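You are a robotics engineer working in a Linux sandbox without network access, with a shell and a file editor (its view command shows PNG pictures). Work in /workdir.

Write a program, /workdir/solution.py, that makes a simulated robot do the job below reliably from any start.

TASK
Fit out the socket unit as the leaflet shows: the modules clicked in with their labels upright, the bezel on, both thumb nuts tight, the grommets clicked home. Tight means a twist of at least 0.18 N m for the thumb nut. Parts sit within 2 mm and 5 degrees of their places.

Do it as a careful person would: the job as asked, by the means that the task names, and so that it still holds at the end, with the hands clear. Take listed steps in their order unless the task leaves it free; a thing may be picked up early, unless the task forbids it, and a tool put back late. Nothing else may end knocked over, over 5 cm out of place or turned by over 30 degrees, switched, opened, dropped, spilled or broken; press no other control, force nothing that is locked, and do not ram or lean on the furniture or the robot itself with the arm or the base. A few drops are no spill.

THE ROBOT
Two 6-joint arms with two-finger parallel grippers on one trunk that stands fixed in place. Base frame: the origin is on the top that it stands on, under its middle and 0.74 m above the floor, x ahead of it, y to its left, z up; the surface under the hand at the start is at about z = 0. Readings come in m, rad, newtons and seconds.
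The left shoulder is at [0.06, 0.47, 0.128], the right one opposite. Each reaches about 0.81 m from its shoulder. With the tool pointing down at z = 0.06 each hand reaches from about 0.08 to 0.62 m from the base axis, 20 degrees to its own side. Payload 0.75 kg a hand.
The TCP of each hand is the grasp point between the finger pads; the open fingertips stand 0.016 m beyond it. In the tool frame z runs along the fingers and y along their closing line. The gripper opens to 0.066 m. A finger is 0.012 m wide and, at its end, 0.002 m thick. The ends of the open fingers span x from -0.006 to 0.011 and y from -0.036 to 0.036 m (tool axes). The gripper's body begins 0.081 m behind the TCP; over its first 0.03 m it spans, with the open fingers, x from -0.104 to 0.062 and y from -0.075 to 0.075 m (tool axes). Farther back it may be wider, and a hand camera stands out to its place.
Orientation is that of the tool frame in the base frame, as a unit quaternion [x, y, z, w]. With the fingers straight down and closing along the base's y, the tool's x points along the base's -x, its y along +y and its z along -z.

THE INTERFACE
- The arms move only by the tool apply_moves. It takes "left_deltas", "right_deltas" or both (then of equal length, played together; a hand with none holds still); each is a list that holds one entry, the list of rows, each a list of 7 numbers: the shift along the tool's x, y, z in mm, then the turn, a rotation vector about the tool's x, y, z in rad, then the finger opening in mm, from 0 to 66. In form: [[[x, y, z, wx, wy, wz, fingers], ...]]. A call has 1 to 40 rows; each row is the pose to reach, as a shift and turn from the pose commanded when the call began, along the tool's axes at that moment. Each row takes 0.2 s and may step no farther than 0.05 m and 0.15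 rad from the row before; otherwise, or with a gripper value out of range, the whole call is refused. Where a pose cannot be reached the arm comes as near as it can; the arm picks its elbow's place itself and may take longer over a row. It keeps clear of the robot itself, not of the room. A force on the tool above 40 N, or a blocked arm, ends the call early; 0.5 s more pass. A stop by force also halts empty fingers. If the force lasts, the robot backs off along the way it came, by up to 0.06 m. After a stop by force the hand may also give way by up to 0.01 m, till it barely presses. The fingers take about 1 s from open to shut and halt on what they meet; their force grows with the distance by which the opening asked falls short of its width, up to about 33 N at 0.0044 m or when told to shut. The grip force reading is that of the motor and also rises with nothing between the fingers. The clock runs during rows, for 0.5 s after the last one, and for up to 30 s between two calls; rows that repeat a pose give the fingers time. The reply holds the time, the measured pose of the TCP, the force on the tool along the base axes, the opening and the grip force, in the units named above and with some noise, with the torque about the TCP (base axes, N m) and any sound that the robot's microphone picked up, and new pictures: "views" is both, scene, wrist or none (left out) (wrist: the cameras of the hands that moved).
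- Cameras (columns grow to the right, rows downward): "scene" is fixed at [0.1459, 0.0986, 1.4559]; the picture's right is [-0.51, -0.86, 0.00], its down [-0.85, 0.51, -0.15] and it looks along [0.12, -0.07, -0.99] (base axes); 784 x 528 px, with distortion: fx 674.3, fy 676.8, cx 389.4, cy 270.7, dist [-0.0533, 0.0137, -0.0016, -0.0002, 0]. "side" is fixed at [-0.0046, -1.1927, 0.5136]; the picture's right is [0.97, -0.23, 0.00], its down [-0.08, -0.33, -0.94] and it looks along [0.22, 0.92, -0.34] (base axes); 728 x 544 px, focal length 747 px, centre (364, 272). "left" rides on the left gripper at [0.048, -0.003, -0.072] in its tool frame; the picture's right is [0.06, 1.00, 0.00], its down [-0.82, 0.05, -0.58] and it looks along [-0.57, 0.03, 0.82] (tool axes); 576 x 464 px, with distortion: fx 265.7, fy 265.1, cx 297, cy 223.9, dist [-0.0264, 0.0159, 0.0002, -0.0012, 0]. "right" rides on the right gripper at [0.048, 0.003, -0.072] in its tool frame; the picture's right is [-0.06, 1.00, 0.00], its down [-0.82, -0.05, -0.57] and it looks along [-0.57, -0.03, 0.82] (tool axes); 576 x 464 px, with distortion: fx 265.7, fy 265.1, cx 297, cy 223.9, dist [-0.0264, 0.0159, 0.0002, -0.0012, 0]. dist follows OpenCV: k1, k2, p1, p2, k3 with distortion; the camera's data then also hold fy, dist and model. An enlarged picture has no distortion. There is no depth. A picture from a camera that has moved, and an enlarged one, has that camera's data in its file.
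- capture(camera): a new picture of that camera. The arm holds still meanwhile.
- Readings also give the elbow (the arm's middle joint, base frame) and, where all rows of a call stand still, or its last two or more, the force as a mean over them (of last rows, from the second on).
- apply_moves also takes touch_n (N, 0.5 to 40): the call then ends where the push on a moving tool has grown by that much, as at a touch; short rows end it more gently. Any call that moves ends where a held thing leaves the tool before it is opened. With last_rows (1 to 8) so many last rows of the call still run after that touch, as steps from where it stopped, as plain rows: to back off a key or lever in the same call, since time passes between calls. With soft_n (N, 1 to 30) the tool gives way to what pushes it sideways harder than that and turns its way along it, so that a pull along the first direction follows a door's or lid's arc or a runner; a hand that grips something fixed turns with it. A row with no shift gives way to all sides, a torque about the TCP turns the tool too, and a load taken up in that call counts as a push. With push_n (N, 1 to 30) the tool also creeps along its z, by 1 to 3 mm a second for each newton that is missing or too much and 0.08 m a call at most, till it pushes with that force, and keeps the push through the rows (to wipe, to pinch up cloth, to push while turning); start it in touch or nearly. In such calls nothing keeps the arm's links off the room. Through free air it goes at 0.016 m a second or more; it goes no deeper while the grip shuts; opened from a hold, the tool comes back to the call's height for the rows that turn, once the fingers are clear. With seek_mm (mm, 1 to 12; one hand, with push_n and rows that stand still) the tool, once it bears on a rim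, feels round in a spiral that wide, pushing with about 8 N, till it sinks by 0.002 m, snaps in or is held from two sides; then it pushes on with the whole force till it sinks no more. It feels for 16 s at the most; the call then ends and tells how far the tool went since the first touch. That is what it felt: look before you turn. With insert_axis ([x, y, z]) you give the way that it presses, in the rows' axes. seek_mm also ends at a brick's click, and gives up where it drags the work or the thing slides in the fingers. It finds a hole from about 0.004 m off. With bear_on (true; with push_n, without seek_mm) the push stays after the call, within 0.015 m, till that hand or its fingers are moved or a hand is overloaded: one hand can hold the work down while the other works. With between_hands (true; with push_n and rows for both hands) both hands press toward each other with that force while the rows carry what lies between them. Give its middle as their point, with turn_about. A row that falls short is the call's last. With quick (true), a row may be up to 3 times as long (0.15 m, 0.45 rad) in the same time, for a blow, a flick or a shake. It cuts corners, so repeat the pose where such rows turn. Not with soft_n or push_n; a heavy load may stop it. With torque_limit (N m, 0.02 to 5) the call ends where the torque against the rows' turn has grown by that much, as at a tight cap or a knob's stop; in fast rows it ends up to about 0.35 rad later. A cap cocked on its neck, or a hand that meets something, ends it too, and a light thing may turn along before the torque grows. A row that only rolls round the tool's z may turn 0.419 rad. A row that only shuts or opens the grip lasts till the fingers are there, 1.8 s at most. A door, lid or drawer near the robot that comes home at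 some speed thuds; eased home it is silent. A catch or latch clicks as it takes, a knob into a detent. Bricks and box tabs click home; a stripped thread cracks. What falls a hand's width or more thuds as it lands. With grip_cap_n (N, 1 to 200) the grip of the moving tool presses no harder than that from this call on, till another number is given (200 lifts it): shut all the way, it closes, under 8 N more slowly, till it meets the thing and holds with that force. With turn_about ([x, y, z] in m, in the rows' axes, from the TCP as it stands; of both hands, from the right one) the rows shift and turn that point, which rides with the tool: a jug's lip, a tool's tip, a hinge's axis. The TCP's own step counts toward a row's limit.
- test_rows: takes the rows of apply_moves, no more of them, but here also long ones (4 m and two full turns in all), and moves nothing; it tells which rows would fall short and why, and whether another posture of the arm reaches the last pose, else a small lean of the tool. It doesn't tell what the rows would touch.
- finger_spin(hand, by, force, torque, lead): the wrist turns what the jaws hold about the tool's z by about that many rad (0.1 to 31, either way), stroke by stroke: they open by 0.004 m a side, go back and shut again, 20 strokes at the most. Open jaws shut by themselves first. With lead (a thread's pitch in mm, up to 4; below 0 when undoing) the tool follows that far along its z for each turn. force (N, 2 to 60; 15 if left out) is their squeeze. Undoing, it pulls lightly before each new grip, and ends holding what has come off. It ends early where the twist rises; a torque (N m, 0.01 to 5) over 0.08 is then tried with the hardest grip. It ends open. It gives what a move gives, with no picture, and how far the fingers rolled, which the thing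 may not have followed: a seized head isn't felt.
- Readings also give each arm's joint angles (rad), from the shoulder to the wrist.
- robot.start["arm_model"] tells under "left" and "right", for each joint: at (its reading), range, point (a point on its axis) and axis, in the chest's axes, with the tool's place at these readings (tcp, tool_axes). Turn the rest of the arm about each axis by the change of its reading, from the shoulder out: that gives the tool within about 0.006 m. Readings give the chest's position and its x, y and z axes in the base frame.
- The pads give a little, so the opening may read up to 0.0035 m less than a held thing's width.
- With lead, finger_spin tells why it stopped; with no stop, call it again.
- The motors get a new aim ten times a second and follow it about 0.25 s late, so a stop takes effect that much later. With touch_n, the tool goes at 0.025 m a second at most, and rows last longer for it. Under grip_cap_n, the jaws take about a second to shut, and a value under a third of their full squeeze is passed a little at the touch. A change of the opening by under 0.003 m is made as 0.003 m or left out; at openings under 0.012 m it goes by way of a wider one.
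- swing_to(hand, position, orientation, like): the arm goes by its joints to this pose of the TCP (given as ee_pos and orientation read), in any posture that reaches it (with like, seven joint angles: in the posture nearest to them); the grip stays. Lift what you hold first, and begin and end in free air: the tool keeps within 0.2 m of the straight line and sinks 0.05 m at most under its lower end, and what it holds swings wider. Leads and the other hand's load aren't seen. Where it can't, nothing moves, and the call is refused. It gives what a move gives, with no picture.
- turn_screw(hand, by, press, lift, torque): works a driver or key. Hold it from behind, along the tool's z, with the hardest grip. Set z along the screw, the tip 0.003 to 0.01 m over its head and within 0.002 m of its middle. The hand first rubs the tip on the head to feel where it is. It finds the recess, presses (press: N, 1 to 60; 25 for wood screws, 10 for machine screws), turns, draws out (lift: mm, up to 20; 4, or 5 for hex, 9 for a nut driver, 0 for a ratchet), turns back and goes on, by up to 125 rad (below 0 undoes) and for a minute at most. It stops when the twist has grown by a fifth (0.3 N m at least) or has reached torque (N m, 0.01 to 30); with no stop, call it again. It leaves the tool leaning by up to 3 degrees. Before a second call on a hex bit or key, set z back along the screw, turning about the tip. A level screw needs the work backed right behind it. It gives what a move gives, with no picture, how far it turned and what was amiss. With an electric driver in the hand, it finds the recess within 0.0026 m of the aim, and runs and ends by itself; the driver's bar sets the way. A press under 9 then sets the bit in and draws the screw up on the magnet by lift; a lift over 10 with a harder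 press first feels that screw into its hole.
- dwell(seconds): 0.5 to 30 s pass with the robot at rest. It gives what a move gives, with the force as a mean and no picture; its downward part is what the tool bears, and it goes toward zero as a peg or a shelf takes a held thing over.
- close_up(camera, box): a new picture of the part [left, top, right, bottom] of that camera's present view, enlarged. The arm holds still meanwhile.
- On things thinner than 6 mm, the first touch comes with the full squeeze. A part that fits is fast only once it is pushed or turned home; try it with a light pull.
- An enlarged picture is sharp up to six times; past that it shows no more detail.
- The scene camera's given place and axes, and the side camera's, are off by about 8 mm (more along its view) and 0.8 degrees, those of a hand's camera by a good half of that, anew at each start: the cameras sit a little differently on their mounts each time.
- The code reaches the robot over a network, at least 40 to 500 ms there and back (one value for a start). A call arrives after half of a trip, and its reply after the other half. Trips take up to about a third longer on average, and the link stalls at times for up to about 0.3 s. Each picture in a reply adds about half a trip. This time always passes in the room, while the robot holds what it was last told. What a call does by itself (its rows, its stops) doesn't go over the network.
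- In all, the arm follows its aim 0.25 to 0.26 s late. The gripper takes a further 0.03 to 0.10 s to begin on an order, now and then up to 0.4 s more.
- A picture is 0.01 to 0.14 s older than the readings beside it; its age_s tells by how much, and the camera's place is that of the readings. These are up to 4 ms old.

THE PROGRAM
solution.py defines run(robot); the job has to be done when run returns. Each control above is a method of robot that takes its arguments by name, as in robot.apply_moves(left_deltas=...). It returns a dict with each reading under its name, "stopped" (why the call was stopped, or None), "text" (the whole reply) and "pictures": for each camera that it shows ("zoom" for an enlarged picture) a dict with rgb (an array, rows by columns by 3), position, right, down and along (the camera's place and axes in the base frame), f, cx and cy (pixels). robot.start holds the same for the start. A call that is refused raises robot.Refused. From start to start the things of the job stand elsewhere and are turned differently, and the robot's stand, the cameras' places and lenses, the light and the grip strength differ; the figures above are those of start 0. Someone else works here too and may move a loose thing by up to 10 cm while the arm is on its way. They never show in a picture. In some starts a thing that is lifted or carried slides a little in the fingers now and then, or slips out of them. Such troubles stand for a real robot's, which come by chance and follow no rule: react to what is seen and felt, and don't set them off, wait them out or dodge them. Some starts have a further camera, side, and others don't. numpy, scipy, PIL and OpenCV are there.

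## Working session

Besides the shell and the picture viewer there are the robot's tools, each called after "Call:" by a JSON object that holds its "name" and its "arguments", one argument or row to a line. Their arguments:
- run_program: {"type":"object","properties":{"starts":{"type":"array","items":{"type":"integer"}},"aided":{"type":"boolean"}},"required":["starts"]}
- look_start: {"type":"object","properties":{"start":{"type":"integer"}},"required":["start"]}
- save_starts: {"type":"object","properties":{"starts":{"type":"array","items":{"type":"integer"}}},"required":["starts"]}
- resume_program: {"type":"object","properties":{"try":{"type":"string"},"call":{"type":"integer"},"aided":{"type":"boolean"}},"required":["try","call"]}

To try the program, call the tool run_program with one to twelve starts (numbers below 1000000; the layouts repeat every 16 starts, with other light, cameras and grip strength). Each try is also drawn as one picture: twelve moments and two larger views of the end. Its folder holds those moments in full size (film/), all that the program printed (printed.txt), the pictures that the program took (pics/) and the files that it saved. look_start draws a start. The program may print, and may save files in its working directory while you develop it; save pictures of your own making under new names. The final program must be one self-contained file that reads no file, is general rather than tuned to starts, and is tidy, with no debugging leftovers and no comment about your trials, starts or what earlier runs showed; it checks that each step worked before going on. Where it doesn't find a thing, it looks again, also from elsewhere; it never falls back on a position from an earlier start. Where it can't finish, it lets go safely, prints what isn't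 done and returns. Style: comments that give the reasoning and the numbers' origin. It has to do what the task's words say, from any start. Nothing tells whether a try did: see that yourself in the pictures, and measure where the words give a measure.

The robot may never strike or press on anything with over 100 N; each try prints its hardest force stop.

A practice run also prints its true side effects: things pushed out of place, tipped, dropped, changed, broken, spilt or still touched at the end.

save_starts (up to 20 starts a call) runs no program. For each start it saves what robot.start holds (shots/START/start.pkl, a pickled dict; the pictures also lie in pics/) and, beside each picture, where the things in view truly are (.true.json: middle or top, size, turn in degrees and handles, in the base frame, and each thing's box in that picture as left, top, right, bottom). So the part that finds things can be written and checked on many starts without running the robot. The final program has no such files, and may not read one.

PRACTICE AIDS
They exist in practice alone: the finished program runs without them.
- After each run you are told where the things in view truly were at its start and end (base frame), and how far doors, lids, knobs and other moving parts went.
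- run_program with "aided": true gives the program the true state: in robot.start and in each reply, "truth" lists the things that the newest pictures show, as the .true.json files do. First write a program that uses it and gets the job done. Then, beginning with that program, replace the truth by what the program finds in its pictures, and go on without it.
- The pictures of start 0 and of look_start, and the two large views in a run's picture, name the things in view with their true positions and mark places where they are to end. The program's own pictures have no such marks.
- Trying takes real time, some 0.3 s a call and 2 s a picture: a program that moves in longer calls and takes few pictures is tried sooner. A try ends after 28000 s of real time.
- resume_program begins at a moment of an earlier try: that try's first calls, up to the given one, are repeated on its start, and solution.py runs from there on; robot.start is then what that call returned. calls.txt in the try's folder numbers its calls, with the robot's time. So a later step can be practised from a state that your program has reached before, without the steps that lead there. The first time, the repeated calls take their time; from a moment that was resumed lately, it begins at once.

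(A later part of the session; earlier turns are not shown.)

```bash
cd /workdir; cat src/i_do.py exp/devkit.py exp/e8.py
```

```text
# ---------------------------------------------------------------- handling the parts

def read_face(view, part):
    """Turn an upright module's pose the way its face shows, for its outline doesn't tell."""
    def darkest(x, y, z):
        """The darker tones in a square of 7 mm round a point of the face."""
        grid = np.array([(x + dx, y + dy, z) for dx in np.arange(-3.5, 4, 0.5) for dy in np.arange(-3.5, 4, 0.5)])
        return np.percentile(sample(view.tones(), view.project(carry(part.pose, grid * MM))).max(axis=-1), 12)

    if part.kind is MAINS:
        # The pin holes lie 10 mm from the middle, 4 mm down in the recess, and belong along x.
        right, wrong = ((darkest(x, y, -4) + darkest(-x, -y, -4)) / 2 for x, y in ((10, 0), (0, 10)))
        angle = np.pi / 2
    elif part.kind.colour in LABELLED:
        # The port lies about 7 mm from the middle, and the label farther out on the other side.
        right, wrong, angle = darkest(0, -7, 0), darkest(0, 7, 0), np.pi
    else:
        right, wrong, angle = 0, 1, 0
    P('   face', part.name, float(right), float(wrong))
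    if wrong < right:
        part.pose = part.pose @ turn(Z * angle)
    part.read = abs(right - wrong) > 0.2


class Handler(Bench):
    """Takes parts up and sets them down."""

    def measure(self, arm, thing):
        """A close look with a hand's camera; the scene camera may have been 15 mm off."""
        view = arm.look(thing.around(0.015))
        poses = swivelled(thing, thing.kind.rested(thing.pose), range(-8, 9, 4))
        score, pose = fit_near(view, thing, poses, 0.02, self.solids(thing))
        if score < SURE - 0.1:
            thing.pose = None
            raise Mishap(f"the {thing.name} isn't where it was")
        thing.pose = pose
        if pose[2, 2] > 0.9:
            read_face(view, thing)

    def take(self, part):
        arm, grasp, tool = Plan(self, part).taking()
        for _ in range(4):
            arm.asked = min(grasp.width + GAPE, WIDE)
            self.travel(arm, raised(tool, HOVER))
            if not self.undisturbed():
                raise Mishap("something has been moved")
            before, way = part.pose, inv(part.pose) @ tool
            self.measure(arm, part)
            if norm(gap(before, part.pose)[3:]) < 0.3:
                tool = part.pose @ way
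                if awkwardness(arm, self.relief(but=part), tool[None], grasp.width + GAPE)[0] < np.inf:
                    break
            arm, grasp, tool = Plan(self, part).taking()
        else:
            raise Mishap(f"the {part.name} can't be taken")
        part.tried[arm, grasp] += 0.3
        arm.line(raised(tool, 0.6 * HOVER))
        arm.line(tool)
        arm.settle(tool, 1.2 * MM)
        arm.grip(0)
        arm.load, arm.grasp, arm.hold = part, grasp, inv(grasp.pose)
        P('   grip', arm.opening, grasp.width)
        if not arm.holds():
            raise Mishap(f"the fingers missed the {part.name}")
        arm.line(raised(tool, HOVER))
        self.inspect(arm)
        return arm

    def inspect(self, arm, view=None):
        """How the part lies in the fingers: the pads set it square, but it can slide and swivel on them."""
        part = arm.load
        view = view or arm.look(part.around(0.01, arm.pose @ arm.hold))
        pads = view.tool @ shift(Z * (TIP - 4 * MM))
        starts = [pads @ shift(0, 0, slide * MM) @ turn(Y * swivel * DEG) @ inv(pads) @ view.tool @ arm.hold
                  for slide, swivel in ((3, 0), (-3, 0), (0, 10), (0, -10), (0, 22), (0, -22))]
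        fit = track(view, part.shape, view.tool @ arm.hold, doubt([3, 1.5, 3], [0.7, 5, 0.7], view.tool), (), starts)
        if fit.support < 0.3:
            raise Mishap(f"the {part.name} doesn't lie in the fingers as it should")
        arm.hold = inv(view.tool) @ fit.pose

    def release(self, arm, gape):
        arm.load.pose, arm.load = arm.pose @ arm.hold, None
        arm.grip(arm.grasp.width + gape)

    def set_down(self, arm, spot):
        part = arm.load
        self.travel(arm, raised(spot, HOVER) @ inv(arm.hold))
        self.inspect(arm)
        tool = spot @ inv(arm.hold)
        arm.line(raised(tool, 8 * MM))
        arm.settle(raised(tool, 8 * MM), 1.5 * MM)
        # The height is right to a millimetre, and aimed 3 mm deeper, the soft arm presses with about 10 N.
        arm.line(raised(tool, -3 * MM), step=6 * MM, free=False)
        P('   set down', gap(tool, arm.pose) * 1000, arm.force)
        self.release(arm, GAPE)
        part.pose = part.kind.rested(part.pose)
        arm.line(raised(tool, HOVER))


class Fitter(Handler):
    """Fits the parts one by one."""

    def measure_housing(self, arm):
        view, housing, others = arm.look(), self.housing, ()
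        if arm.load:
            self.inspect(arm, view)
            others = placed(view.tool @ arm.hold, arm.load.shape.solids)
        score, pose = fit_near(view, housing, swivelled(housing, housing.pose, (0, -2, 2)), 0.012, others)
        if score < SURE - 0.15:
            housing.pose = None
            raise Mishap("the housing isn't where it was")
        housing.pose = pose

    def sight(self, arm):
        """One picture shows both the part in the fingers and the housing round its place."""
        housing, part = self.housing, arm.load
        place = (housing.pose @ part.seat)[:3, 3]
        view = arm.look(np.vstack([cube(place, 0.04), part.around(0.005, arm.pose @ arm.hold)]))
        self.inspect(arm, view)
        fit = track(view, housing.shape, housing.pose, doubt([1.2] * 3, [0.3] * 3),
                    placed(view.tool @ arm.hold, part.shape.solids),
                    [shift(2.5 * MM * side * axis) @ housing.pose for axis in (X, Y, Z) for side in (-1, 1)])
        if fit.support < 0.35:
            raise Mishap("the housing isn't where it was")
        housing.pose = fit.pose

    def line_up(self, arm, same):
        """Bring the part to 3 mm over its hole; gives the tool's pose for any height over the seat."""
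        seat, entry = arm.load.seat @ same, arm.load.kind.entry

        def tool(lift):
            return self.housing.pose @ raised(seat, lift) @ inv(arm.hold)

        self.travel(arm, tool(entry + 35 * MM))
        self.measure_housing(arm)
        # At 13 mm it is still above the caps next to it, between which it has 2 mm of room.
        for lift, within in ((entry + 13 * MM, 1.5 * MM), (entry + 3 * MM, 0.7 * MM)):
            for _ in range(3):
                arm.line(tool(lift))
                arm.settle(tool(lift), within)
                self.sight(arm)
                if arm.miss(tool(lift)) < within + 1 * MM:
                    break
            P('   lined', lift, arm.settle(tool(lift), within))
        return tool

    def lower(self, arm, tool, lift):
        """Aim the tool at that height; gives the height that it has truly reached."""
        arm.line(tool(lift), step=5 * MM, free=False)
        P('   lower', lift, gap(tool(0), arm.pose) * 1000, arm.force)
        return gap(tool(0), arm.pose)[2]

    def lodge(self, part, lift):
        part.lift = lift
        self.housing.shape = self.assembly()

    def plug_in(self, arm, same):
        part = arm.load
        entry = part.kind.entry
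        tool = self.line_up(arm, same)
        if self.lower(arm, tool, entry - 8 * MM) > entry - 3 * MM:
            raise Mishap(f"the {part.name} met the rim of its place")
        # The fingertips stay above the caps; a part that clicks comes to rest at 11 to 14 mm anyway.
        tips = carry(tool(0), np.vstack(finger_prisms(arm.opening)))[:, 2].min() - self.housing.pose[2, 3]
        lift = self.lower(arm, tool, CAP - tips if part.kind is BEZEL else max(CAP + 2 * MM - tips, 11 * MM))
        self.release(arm, 8 * MM)
        part.seat = part.seat @ same
        self.lodge(part, lift)
        arm.line(tool(lift + 35 * MM))

    def proud(self, arm, part):
        """Look how far a part that has been put in stands over its seat."""
        seat = self.housing.pose @ part.seat
        view = arm.look(part.around(0.02, seat))
        others = placed(self.housing.pose, self.assembly(but=part).solids)
        fits = [refine([view], part.shape, raised(seat, lift * MM), doubt([0.7, 0.7, 3], [1, 1, 1]), None, others,
                       np.array([1.5, 0.8, 0.4, 0.2]) * MM) for lift in (0, 5, 11)]
        P('   proud', np.array([(f.support, gap(seat, f.pose)[2] * 1000) for f in fits]).ravel())
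        self.lodge(part, gap(seat, max(fits, key=lambda fit: fit.support).pose)[2])
        return part.lift

    def press(self, part):
        """Click a part home with the upright fingers of the arm that has the easier reach."""
        pushes, relief = part.kind.pushes, self.relief()
        tools = self.housing.pose @ raised(part.seat, part.lift + 8 * MM) @ np.array([push.pose for push in pushes])
        costs = [awkwardness(arm, relief, tools, pushes[0].width) + 0.5 * norm(arm.pose[:3, 3] - tools[0, :3, 3])
                 + 0.1 * np.abs(arm.joints(tools)[:, 5] - arm.q[5])
                 + 10 * max(norm((tools[0, :3, 3] - arm.chain.shoulder)[:2]) - 0.45, 0) for arm in self.arms]
        a, k = np.unravel_index(np.argmin(costs), np.shape(costs))
        arm = self.arms[a]

        def tool(lift):
            return self.housing.pose @ raised(part.seat, lift) @ pushes[k].pose

        arm.asked = pushes[k].width
        self.travel(arm, tool(70 * MM))
        self.measure_housing(arm)
        lift = self.proud(arm, part)
        arm.line(tool(lift + 5 * MM))
        arm.settle(tool(lift + 5 * MM), 1 * MM)
        self.lower(arm, tool, lift - 3 * MM)
        # The click comes at 18 to 35 N as read; one more push after it seats the part fully.
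        clicked = False
        for force in range(13, 40, 3):
            arm.bear(tool(gap(tool(0), arm.pose)[2]), force)
            P('   press', arm.name, force, gap(tool(0), arm.pose) * 1000, arm.force, sound(arm.reply))
            if clicked or arm.force[2] > 34.5:
                break
            clicked = "snap" in arm.reply["text"]
        down = gap(tool(0), arm.pose)[2] < 2 * MM
        arm.line(tool(70 * MM))
        self.lodge(part, 0.0 if down else part.lift)
        self.measure_housing(arm)
        part.fitted = self.proud(arm, part) < 2.5 * MM and down
        if part.fitted:
            self.lodge(part, 0.0)

    def advance(self, part):
        """The next step for this part, from where it now is."""
        self.find()
        arm = next((arm for arm in self.arms if arm.load is part), None)
        for thing in (self.housing, part):
            if thing.pose is None:
                raise Mishap(f"the {thing.name} wasn't found")
        if part.lift is not None:
            return self.press(part)
        arm = arm or self.take(part)
        same, spot = Plan(self, part).bringing(arm)
        P(part.name, arm.name, arm.grasp.yaw, arm.grasp.lean, arm.grasp.flip, None if spot is None else spot[:3, 3])
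        if spot is None:
            self.plug_in(arm, same)
        else:
            self.set_down(arm, spot)

    def recover(self):
        """After a mishap: feel what the hands still hold, and lift them clear."""
        for arm in self.arms:
            if arm.load:
                arm.grip(0)
                if not arm.holds():
                    arm.load.pose, arm.load = None, None
                    arm.grip(arm.grasp.width + GAPE)
            if arm.pose[2, 3] < 0.13:
                arm.line(raised(arm.pose, 45 * MM))

    def fit(self, part):
        for _ in range(8):
            try:
                self.advance(part)
            except (Mishap, self.robot.Refused) as mishap:
                print(f"Trying anew: {mishap}.")
                self.recover()
            if part.fitted:
                break


# ================================================================ development only
import threading, os, sys, time, pickle
np.set_printoptions(precision=2, suppress=True, linewidth=200)
def watchdog(sec):
    def f():
        threading.Event().wait(sec); print('WATCHDOG', flush=True); os._exit(3)
    threading.Thread(target=f, daemon=True).start()
class Spy:
    """Logs every call."""
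    def __init__(s, robot):
        s._r = robot; s.first = s.start = robot.start; s.before = 0; s.Refused = robot.Refused; s.log = []; s.truth = {}; s.note(robot.start); s.t0=time.time(); s.spent={}
    def note(s, r):
        for t in r.get('truth') or []: s.truth.setdefault(t['name'], []); 
        names = {t['name'] for t in r.get('truth') or []}
        s.latest = r.get('truth') or getattr(s, 'latest', [])
    def __getattr__(s, name):
        f = getattr(s._r, name)
        def call(**k):
            t = time.time(); r = f(**k); s.note(r); dt=time.time()-t
            a=s.spent.setdefault(name,[0,0.]); a[0]+=1; a[1]+=dt
            s.log.append((name, k, {a: b for a, b in r.items() if a not in ('pictures',)}, dt)); return r
        return call
def brief(r):
    keep=[l for l in r['text'].split('\n') if not re.match(r'(left|right)[_ ]|chest|t:',l)]
    return ' / '.join(keep)[:600]
def truth_pose_errors(b, truth):
    out=[]
    for th in b.loose():
        if th.pose is None: out.append(th.name[:8]+':LOST'); continue
        w=th.name.split(); key=w[1] if w[0] in('first','second','blue','yellow') else w[0]
        c=[t for t in truth if key in t['name'] and t['name']!='bezel rest']
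        d=min((norm(np.array(t['centre'][:2])-th.middle()[:2]) for t in c),default=-1e-3)
        out.append('%.0f'%(d*1000))
    return ' '.join(out)
def keep(b,name='state.pkl'):
    d=dict(arms=[dict((k,v) for k,v in a.__dict__.items() if k in('offsets','mount','learnt','aim','asked','gains','hold'))|dict(load=a.load and a.load.name,grasp=a.load and a.load.kind.grasps.index(a.grasp)) for a in b.arms],
           scene=(b.scene.fix,b.scene.gains),things=[dict((k,v) for k,v in t.__dict__.items() if k not in('kind','shape','tried')) for t in [b.housing]+b.parts],
           scenery=[([LEAFLET,CARTON,REST].index(t.kind),t.pose) for t in b.scenery],start=b.robot.first,calls=len(b.robot.log)+b.robot.before)
    pickle.dump(d,open(name,'wb'))
def revive(robot,path,cls):
    d=pickle.load(open(path,'rb')); now=robot.start; robot.start=robot.first=d['start']; robot.before=d['calls']; b=cls(robot)
    for t,v in zip([b.housing]+b.parts,d['things']): t.__dict__.update(v)
    r=robot.dwell(seconds=.5) if hasattr(robot,'_r') else None
    for a,v in zip(b.arms,d['arms']):
        a.__dict__.update(v); a.load=next((p for p in b.parts if p.name==v['load']),None)
        if a.load: a.grasp=a.load.kind.grasps[v.get('grasp') or 0]
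        if r: a.read(r)
        if a.asked>1: a.asked*=MM
    b.scene.fix,b.scene.gains=d['scene']
    for k,p in d['scenery']: t=Thing('scenery',[LEAFLET,CARTON,REST][k]); t.pose=p; b.scenery.append(t)
    b.housing.shape=b.assembly()
    return b

DBG=dict(n=0,on=True,loud=False)
def snap(view,shape,T,label,others=(),size=320):
    DBG['n']+=1
    v=view.around(carry(T,shape.middle),norm(shape.corners-shape.middle).max()+.005,1e9); sc=size/max(v.rgb.shape)
    im=cv2.resize((255*(v.rgb[...,::-1]/255.)**.7).astype('u1'),None,fx=sc,fy=sc,interpolation=cv2.INTER_AREA if sc<1 else cv2.INTER_CUBIC)
    for u in v.project(carry(T,shape.points[v.shows(shape,T,shape.points,others)])): cv2.circle(im,tuple(np.round(((u+.5)*sc-.5)*8).astype(int).tolist()),7,(0,0,255),-1,cv2.LINE_AA,3)
    cv2.putText(im,'%d %s'%(DBG['n'],label),(2,14),0,.45,(255,255,255)); cv2.imwrite('dbg%03d.jpg'%DBG['n'],im)
_refine,_fit_near=refine,fit_near
def refine(views,shape,T,doubt,expected=None,others=(),*a,**k):
    fit=_refine(views,shape,T,doubt,expected,others,*a,**k); who=sys._getframe(1).f_code.co_name
    if who not in('fit_near','sight_housing','survey','track','<genexpr>','<listcomp>') and DBG['on']:
        snap(views[0],shape,fit.pose,'%s %.2f'%(who,fit.support),others)
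        if DBG['loud']: print('   ',DBG['n'],who,'%.2f'%fit.support,gap(T,fit.pose)*np.r_[[1000]*3,[57.3]*3])
    return fit
_track=track
def track(view,shape,T,doubt,others=(),starts=()):
    fit=_track(view,shape,T,doubt,others,starts); who=sys._getframe(1).f_code.co_name
    if DBG['on']: snap(view,shape,fit.pose,'%s %.2f'%(who,fit.support),others)
    if DBG['loud']: print('   ',DBG['n'],who,'%.2f'%fit.support,gap(T,fit.pose)*np.r_[[1000]*3,[57.3]*3])
    return fit
def fit_near(view,thing,poses,radius,others):
    r=_fit_near(view,thing,poses,radius,others); who=sys._getframe(1).f_code.co_name
    if who not in('undisturbed','<genexpr>','spot') or (who=='undisturbed' and r[0]<SURE):
        snap(view,thing.shape,r[1],'%s %.2f'%(who,r[0]),others)
        if DBG['loud']: print('   ',DBG['n'],who,thing.name,'%.2f'%r[0],gap(thing.pose,r[1])*np.r_[[1000]*3,[57.3]*3])
    return r
def sound(r):
    return ' '.join(l for l in r['text'].split('\n') if not re.match(r'(left|right)[_ ]|chest|t:|truth|picture',l))[:300]

_out=[]
def P(*a):
    if not _out: _out.append(open('out.txt','w'))
    print(*[round(x,4) if isinstance(x,float) else x for x in a],file=_out[0],flush=True)
def print(*a,_p=print,**k):
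    if 'file' in k or not DBG.get('quiet'): return _p(*a,**k)
    P(*a)
def tr(robot,key):
    return [(t['centre'],t['yaw'],t['tilt']) for t in robot.latest if t['name']==key][-1]
def run(robot):
    watchdog(600); robot=Spy(robot); DBG['quiet']=DBG['loud']=True; t0=time.time()
    b=revive(robot,'/workdir/runs/020_start16/state.pkl',Fitter)
    try:
        p=b.parts[10]; arm=b.arms[1]
        same=min(p.kind.same,key=lambda s:norm(gap(b.housing.pose@p.seat@s@inv(arm.hold),arm.pose)[3:]))
        tool=lambda lift,a=0: b.housing.pose@raised(p.seat@same@turn(-Z*a),lift)@inv(arm.hold)
        def show(s,a=0): print(s,gap(tool(0,a),arm.pose)[:3]*1000,arm.force,arm.reply['right_moment'],tr(robot,'thumb nut'),sound(arm.reply),round(arm.q[5],2))
        print(arm.hold[:3,3]*1000)
        for a in np.arange(-.4,-2.5,-.4): arm.line(tool(14*MM,a))
        arm.settle(tool(14*MM,a),.3*MM); b.sight(arm); arm.settle(tool(14*MM,a),.3*MM); show('settled',a)
        arm.line(tool(12*MM,a),free=False); show(12,a)
        axis=(-arm.chain.pose(arm.aim)[2,:3]).tolist()
        arm.grip(0,rows=2,push_n=6,seek_mm=4,insert_axis=axis); show('seek',a); print(arm.reply['t'])
        for by in (2,5,31,31,31):
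            r=robot.finger_spin(hand=arm.name,by=by,force=15,torque=.3,lead=1); arm.read(r); show(('spin',by,r['t'],arm.opening),a)
            if r['stopped']: break
        print(robot.latest[:1])
    finally: pickle.dump(robot.log,open('log.pkl','wb'))
```

```bash
cd /workdir; cat src/b_see.py
```

```text
# ---------------------------------------------------------------- pictures

class View:
    """One picture, with the best known pose of its camera and the solids that block its sight."""

    def __init__(self, picture, camera_pose=None, blockers=(), gains=1.0):
        self.rgb = np.clip(picture["rgb"] * np.float32(gains), 0, 255).astype(np.uint8)
        self.focal = np.array([picture["f"], picture.get("fy", picture["f"])], float)
        self.centre = np.array([picture["cx"], picture["cy"]], float) - 0.5     # to pixel middles
        self.lens = np.array(picture.get("dist", np.zeros(5)), float)
        self.pose = given_pose(picture) if camera_pose is None else camera_pose
        self.blockers = list(blockers)

    def project(self, points):
        c = carry(inv(self.pose), points)
        depth = np.maximum(c[..., 2], 1e-3)
        x, y = c[..., 0] / depth, c[..., 1] / depth
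        r2 = np.minimum(x * x + y * y, 3.0)
        k1, k2, p1, p2 = self.lens[:4]
        radial = 1 + r2 * (k1 + k2 * r2)
        bent = np.stack([x * radial + 2 * p1 * x * y + p2 * (r2 + 2 * x * x),
                         y * radial + p1 * (r2 + 2 * y * y) + 2 * p2 * x * y], axis=-1)
        return bent * self.focal + self.centre

    def depth(self, points):
        return (points - self.pose[:3, 3]) @ self.pose[:3, 2]

    def scale(self, point):
        """Pixels a metre at that point."""
        return self.focal[0] / max(self.depth(point), 0.02)

    def margin(self, points):
        """How many pixels inside the picture points lie."""
        uv = self.project(points)
        inside = np.minimum(uv, np.array(self.rgb.shape[1::-1]) - 1 - uv).min(axis=-1)
        return np.where(self.depth(points) > 0.02, inside, -1e3)

    def clear(self, points, solids, slack):
        """Which points no solid hides; the solids count as smaller by slack."""
        seen = np.ones(len(points), bool)
        rays = self.pose[:3, 3] - points
        for planes in solids:
            start = points @ planes[:, :3].T + planes[:, 3] + slack
            rate = rays @ planes[:, :3].T
            cross = -start / np.where(np.abs(rate) < 1e-12, 1e-12, rate)
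            enter = np.where(rate < -1e-12, cross, 0).max(axis=1)
            leave = np.where(rate > -1e-12, cross, 1).min(axis=1)
            seen &= enter >= leave
        return seen

    def hides(self, planes, point, radius):
        """Whether a solid may hide anything within a radius of a point."""
        return not self.clear(point[None], [planes], -radius)[0]

    def faces(self, shape, T, points):
        """Which points of a shape at pose T aren't hidden by the shape itself."""
        return self.clear(carry(T, points), placed(T, shape.solids), 0.15 * MM)

    def open_to(self, points, others=()):
        """Which points lie in the picture, and behind nothing else."""
        return (self.margin(points) > 3) & self.clear(points, [*self.blockers, *others], -0.7 * MM)

    def shows(self, shape, T, points, others=()):
        return self.faces(shape, T, points) & self.open_to(carry(T, points), others)

    def around(self, point, radius, scale):
        """The part within a radius of a point, shrunk to at most that many pixels a metre."""
        size = np.array(self.rgb.shape[1::-1])
        middle, reach = self.project(point), 1.25 * radius * self.scale(point) + 6
        low = np.clip(np.floor(middle - reach), 0, size - 16).astype(int)
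        high = np.clip(np.ceil(middle + reach), low + 16, size).astype(int)
        new = np.maximum(np.round((high - low) * min(1.0, scale / self.scale(point))), 8).astype(int)
        part = copy.copy(self)
        part.rgb = cv2.resize(self.rgb[low[1]:high[1], low[0]:high[0]], tuple(map(int, new)),
                              interpolation=cv2.INTER_AREA)
        factor = new / (high - low)
        part.focal, part.centre = self.focal * factor, (self.centre - low + 0.5) * factor - 0.5
        return part

    def tones(self):
        """Logarithmic brightness, so that an edge is as strong in shade as in light."""
        return np.log(self.rgb.astype(np.float32) + 20)

    def trace(self, T, points, stretches):
        """Edge points in the picture: place, unit normal and half of the stretch that each stands for."""
        uv = self.project(carry(T, points))
        half = self.project(carry(T, points + stretches / 2)) - uv
        along = half / (norm(half)[:, None] + 1e-9)
        return uv, along[:, ::-1] * (-1, 1), half


def given_pose(picture):
    axes = np.array([picture["right"], picture["down"], picture["along"]], float).T
    T = shift(np.array(picture["position"], float))
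    T[:3, :3] = Rotation.from_matrix(axes).as_matrix()
    return T


def sample(image, uv):
    flat = uv.reshape(len(uv), -1, 2).astype(np.float32)
    values = cv2.remap(image, flat, None, cv2.INTER_LINEAR, borderMode=cv2.BORDER_REPLICATE)
    return values.reshape(*uv.shape[:-1], -1)


def edge_candidates(tones, uv, normal, half, reach):
    """The four strongest edges across each edge point: offsets (px) and strengths (0 to 1)."""
    across = np.arange(-np.ceil(reach) - 2, np.ceil(reach) + 2.1, 0.5)
    along = half * np.maximum(1, 2.5 / (norm(half) + 1e-9))[:, None]
    grid = (uv[:, None, None] + np.linspace(-1, 1, 9)[:, None, None] * along[:, None, None]
            + across[:, None] * normal[:, None, None])
    profile = sample(tones, grid).mean(axis=1)
    slope = norm(profile[:, 4:] - profile[:, :-4])
    slope = (slope[:, :-2] + 2 * slope[:, 1:-1] + slope[:, 2:]) / 4
    before, here, after = slope[:, :-2], slope[:, 1:-1], slope[:, 2:]
    offset = across[4:-4] + 0.25 * (before - after) / np.minimum(before - 2 * here + after, -1e-9)
    # Most of a profile crosses no edge, so its lower slopes tell the picture's grain.
    grain = 0.015 + 1.5 * np.percentile(slope, 25)
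    strength = np.where((here > before) & (here >= after), np.maximum(here - grain, 0), 0)
    best = np.argsort(-strength, axis=1)[:, :4]
    strength = np.take_along_axis(strength, best, axis=1)
    return np.take_along_axis(offset, best, axis=1), strength / (strength + 0.12)


class Fit:
    """A fitted pose, the share of its edges that was found, and the fit's information matrix."""

    def __init__(self, pose, support=0.0, information=None):
        self.pose, self.support, self.information = pose, support, information


def refine(views, shape, T, doubt, expected=None, others=(), widths=(1.2 * MM, 0.6 * MM, 0.3 * MM, 0.2 * MM)):
    """Lay the shape's edges on those of the pictures, from a pose that is about right.

    Each edge point weighs the picture's edges near it, within widths that narrow from round to
    round. doubt (a 6 x 6 covariance, as in gap) tells how far the pose may leave the expected one.
    """
    expected = T if expected is None else expected
    stiffness = np.linalg.inv(doubt)
    tones = [view.tones() for view in views]
    support, information = 0.0, np.zeros((6, 6))
    for width in widths:
        found = []
        for view, image in zip(views, tones):
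            seen = view.shows(shape, T, shape.points, others)
            if seen.sum() < 8:
                continue
            points = shape.points[seen]
            uv, normal, half = view.trace(T, points, shape.stretches[seen])
            scale = view.scale(carry(T, shape.middle))
            sigma = max(width * scale, 0.65)
            # Bevels and blur bias whole edges alike, so many points tell little more than 30.
            error = np.hypot(0.25, 0.12 * MM * scale) * np.sqrt(max(1, len(points) / 30))
            found.append((view, points, uv, normal, sigma, error,
                          *edge_candidates(image, uv, normal, half, 3 * sigma)))
        if not found:
            return Fit(T, 0.0, information)
        for _ in range(3):
            information, pull, shares = np.zeros((6, 6)), np.zeros(6), []
            for view, points, uv, normal, sigma, error, offset, strength in found:
                world = carry(T, points)
                now = view.project(world)
                slope = np.stack([((view.project(world + 1e-5 * axis) - now) * normal).sum(axis=1) / 1e-5
                                  for axis in (X, Y, Z)], axis=1)
                J = np.c_[slope, np.cross(world - T[:3, 3], slope)] / error
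                miss = offset - ((now - uv) * normal).sum(axis=1)[:, None]
                weight = strength * np.exp(-0.5 * (miss / sigma) ** 2)
                weight /= weight.sum(axis=1, keepdims=True) + 0.15
                shares.append(weight.sum(axis=1))
                information += J.T @ (J * shares[-1][:, None])
                pull += J.T @ (weight * miss).sum(axis=1) / error
            T = nudge(T, np.linalg.solve(information + stiffness, pull + stiffness @ gap(T, expected)))
        support = np.concatenate(shares).mean()
    return Fit(T, support, information)


def track(view, shape, T, doubt, others=(), starts=()):
    """Fit a shape that has probably stayed at T; starts are other poses from which to try.

    A wide search can be led astray by edges behind the thing, so it has to fit clearly better.
    """
    close = refine([view], shape, T, doubt, None, others, np.array([0.5, 0.3, 0.2, 0.2]) * MM)
    wide = max((refine([view], shape, start, doubt, start, others, np.geomspace(2, 0.2, 5) * MM)
                for start in [T, *(starts if close.support < 0.6 else ())]), key=lambda fit: fit.support)
    return wide if wide.support > close.support + 0.04 else close


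def doubt(shifts, turns, frame=np.eye(4)):
    """A covariance from standard deviations in mm and degrees, along the axes of a frame."""
    axes = np.kron(np.eye(2), frame[:3, :3])
    return axes @ np.diag(np.r_[np.multiply(shifts, MM), np.multiply(turns, DEG)] ** 2) @ axes.T


def edge_maps(view):
    """For eight directions, how clearly each pixel lies on or beside an edge that faces that way."""
    tones = cv2.GaussianBlur(view.tones(), (0, 0), 0.8)
    gx, gy = (cv2.Sobel(tones, cv2.CV_32F, *d) / 8 for d in ((1, 0), (0, 1)))
    xx, xy, yy = (cv2.blur((a * b).sum(axis=2), (3, 3)) for a, b in ((gx, gx), (gx, gy), (gy, gy)))
    maps = []
    for angle in np.arange(8) * np.pi / 8:
        c, s = np.float32(np.cos(angle)), np.float32(np.sin(angle))
        across = np.maximum(c * c * xx + 2 * c * s * xy + s * s * yy, 0)
        strength = np.maximum(np.sqrt(across) - 1.5 * np.sqrt(np.maximum(xx + yy - across, 0)), 0)
        maps.append(strength / (strength + 0.04))
    return maps


# Colours as log(red / green) and log(blue / green), measured on the parts; light hardly changes them.
HUES = {"green": (-0.58, -0.45), "orange": (0.47, -0.70), "purple": (0.26, 0.47), "blue": (-0.38, 0.44),
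        "yellow": (0.14, -1.15), "pink": (0.40, 0.10), "red": (1.12, -0.15), "brass": (0.21, -0.92),
        "card": (0.25, -0.45), "wood": (0.22, -0.38)}
WOOD = np.array([96, 74, 46.5])     # the table's red, green and blue in a usual picture


def colour_map(rgb, name):
    """How well each pixel has one of the HUES, or is "grey", or a "dark" or "light" grey (0 to 1)."""
    tones = np.log(rgb.astype(np.float32) + 12)
    a, b = tones[..., 0] - tones[..., 1], tones[..., 2] - tones[..., 1]
    if name in HUES:
        x, y = HUES[name]
        along, across = (a * x + b * y) / (x * x + y * y), (a * y - b * x) / math.hypot(x, y)
        return np.exp(-0.5 * (((along - 1) / 0.22) ** 2 + (across / 0.12) ** 2))
    grey = np.exp(-0.5 * (a * a + (b + 0.02) ** 2) / 0.14 ** 2)
    # The mean tone is about 4.0 on a module's body, 4.35 on the housing and 4.9 on the bezel.
    side = {"grey": 1, "dark": (4.6 - tones.mean(axis=-1)) / 0.35, "light": (tones.mean(axis=-1) - 4.35) / 0.35}
    return grey * np.clip(side[name], 0, 1)


def search(view, shape, poses, radius, others=(), scale=1200.0, alone=False):
    """Try each pose at every shift within a radius; gives (score, pose) for each, the best first.

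    The score (0 to 1) is the geometric mean of the shares of edges met, of faces that have their
    colours and, for a thing alone on the table, of bare wood round it. What is hidden counts as 0.3.
    """
    middle = carry(poses[0], shape.middle)
    part = view.around(middle, radius + norm(shape.corners - shape.middle).max() * 1.3, scale)
    reach = int(np.ceil(radius * part.scale(middle)))
    rim_width = 2 + 2 * MM * part.scale(middle)
    maps = dict(enumerate(edge_maps(part)))
    maps.update({name: colour_map(cv2.blur(part.rgb, (3, 3)), name) for name in {"wood", *dict(shape.paint)}})
    side = 2 * reach + 1
    windows = {key: np.lib.stride_tricks.sliding_window_view(np.pad(image, reach, constant_values=0.1),
                                                             (side, side))
               for key, image in maps.items()}

    def total(key, uv):
        column, row = np.clip(np.round(uv).astype(int), 0, np.array(part.rgb.shape[1::-1]) - 1).T
        return windows[key][row, column].sum(axis=0)

    results = []
    for T in poses:
        facing = part.faces(shape, T, shape.points)
        seen = facing & part.open_to(carry(T, shape.points), others)
        if seen.sum() < 12:
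            continue
        uv, normal, _ = part.trace(T, shape.points[seen], shape.stretches[seen])
        way = np.round(np.arctan2(normal[:, 1], normal[:, 0]) / (np.pi / 8)).astype(int) % 8
        terms = [(1, sum(total(k, uv[way == k]) for k in range(8)) / len(uv))]
        for name, points in shape.paint:
            points = points[part.shows(shape, T, points, others)]
            if len(points):
                terms.append((min(1, len(points) / 12), total(name, part.project(carry(T, points))) / len(points)))
        if alone:
            terms.append((1, total("wood", halo(part.project(carry(T, shape.corners)), rim_width)) / 32))
        score = np.exp(sum(w * np.log(share + 0.01) for w, share in terms) / sum(w for w, _ in terms))
        score = 0.3 + (score - 0.3) * min(seen.sum() / min(facing.sum(), 130), 1)
        row, column = np.unravel_index(score.argmax(), score.shape)
        # The shift in the picture is taken as a shift across the table.
        spot = carry(T, shape.middle)
        here = part.project(spot)
        slope = np.stack([part.project(spot + MM * axis) - here for axis in (X, Y)], axis=1) / MM
        step = np.linalg.solve(slope.T @ slope + 1e3 * np.eye(2), slope.T @ (column - reach, row - reach))
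        results.append((float(score[row, column]), shift(*step, 0) @ T))
    return sorted(results, key=lambda result: -result[0])


def halo(uv, width):
    """32 points that lie that far outside the outline of some points in a picture."""
    ring = cv2.convexHull(uv.astype(np.float32))[:, 0].astype(float)
    sides = np.roll(ring, -1, axis=0) - ring
    lengths = norm(sides) + 1e-9
    way = (np.arange(32) + 0.5) / 32 * lengths.sum()
    k = np.searchsorted(np.cumsum(lengths), way)
    along = sides[k] / lengths[k, None]
    return ring[k] + along * (way - np.cumsum(lengths)[k] + lengths[k])[:, None] + width * along[:, ::-1] * (1, -1)


class Camera:
    """The scene camera. Its given pose is off by some 8 mm and 0.8 degrees, which `fix` makes good."""

    def __init__(self, robot, name):
        self.robot, self.name = robot, name
        self.first = robot.start["pictures"][name]
        self.fix = np.eye(4)
        # Each camera has its own cast and brightness; the table's wood, which all see at first, evens them out.
        pixels = self.first["rgb"].reshape(-1, 3).astype(float)
        wood = pixels[(pixels[:, 0] > 1.2 * pixels[:, 2]) & (pixels[:, 1] > 25)]
        self.gains = np.clip(WOOD / np.median(wood, axis=0), 0.6, 1.5) if len(wood) > 1000 else 1.0

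    def frame(self):
        """What the whole picture would take in now."""
        return View(self.first, self.fix @ given_pose(self.first))

    def view(self, picture):
        return View(picture, self.fix @ given_pose(picture), gains=self.gains)

    def look(self, points=None):
        """A new picture: the whole one, or the enlarged part that holds these points."""
        if points is None:
            return self.view(self.robot.capture(camera=self.name)["pictures"][self.name])
        size = np.array(self.first["rgb"].shape[1::-1])
        uv = np.clip(self.frame().project(points), 0, size)
        low, high = uv.min(axis=0), uv.max(axis=0)
        half = size / 2 * np.clip(((high - low) / size).max(), 1 / 6, 1)
        middle = np.clip((low + high) / 2, half, size - half)
        box = [int(round(v)) for v in (*(middle - half), *(middle + half))]
        return self.view(self.robot.close_up(camera=self.name, box=box)["pictures"]["zoom"])


def cube(middle, reach):
    return middle + reach * np.array(list(itertools.product((-1, 1), repeat=3)))
```

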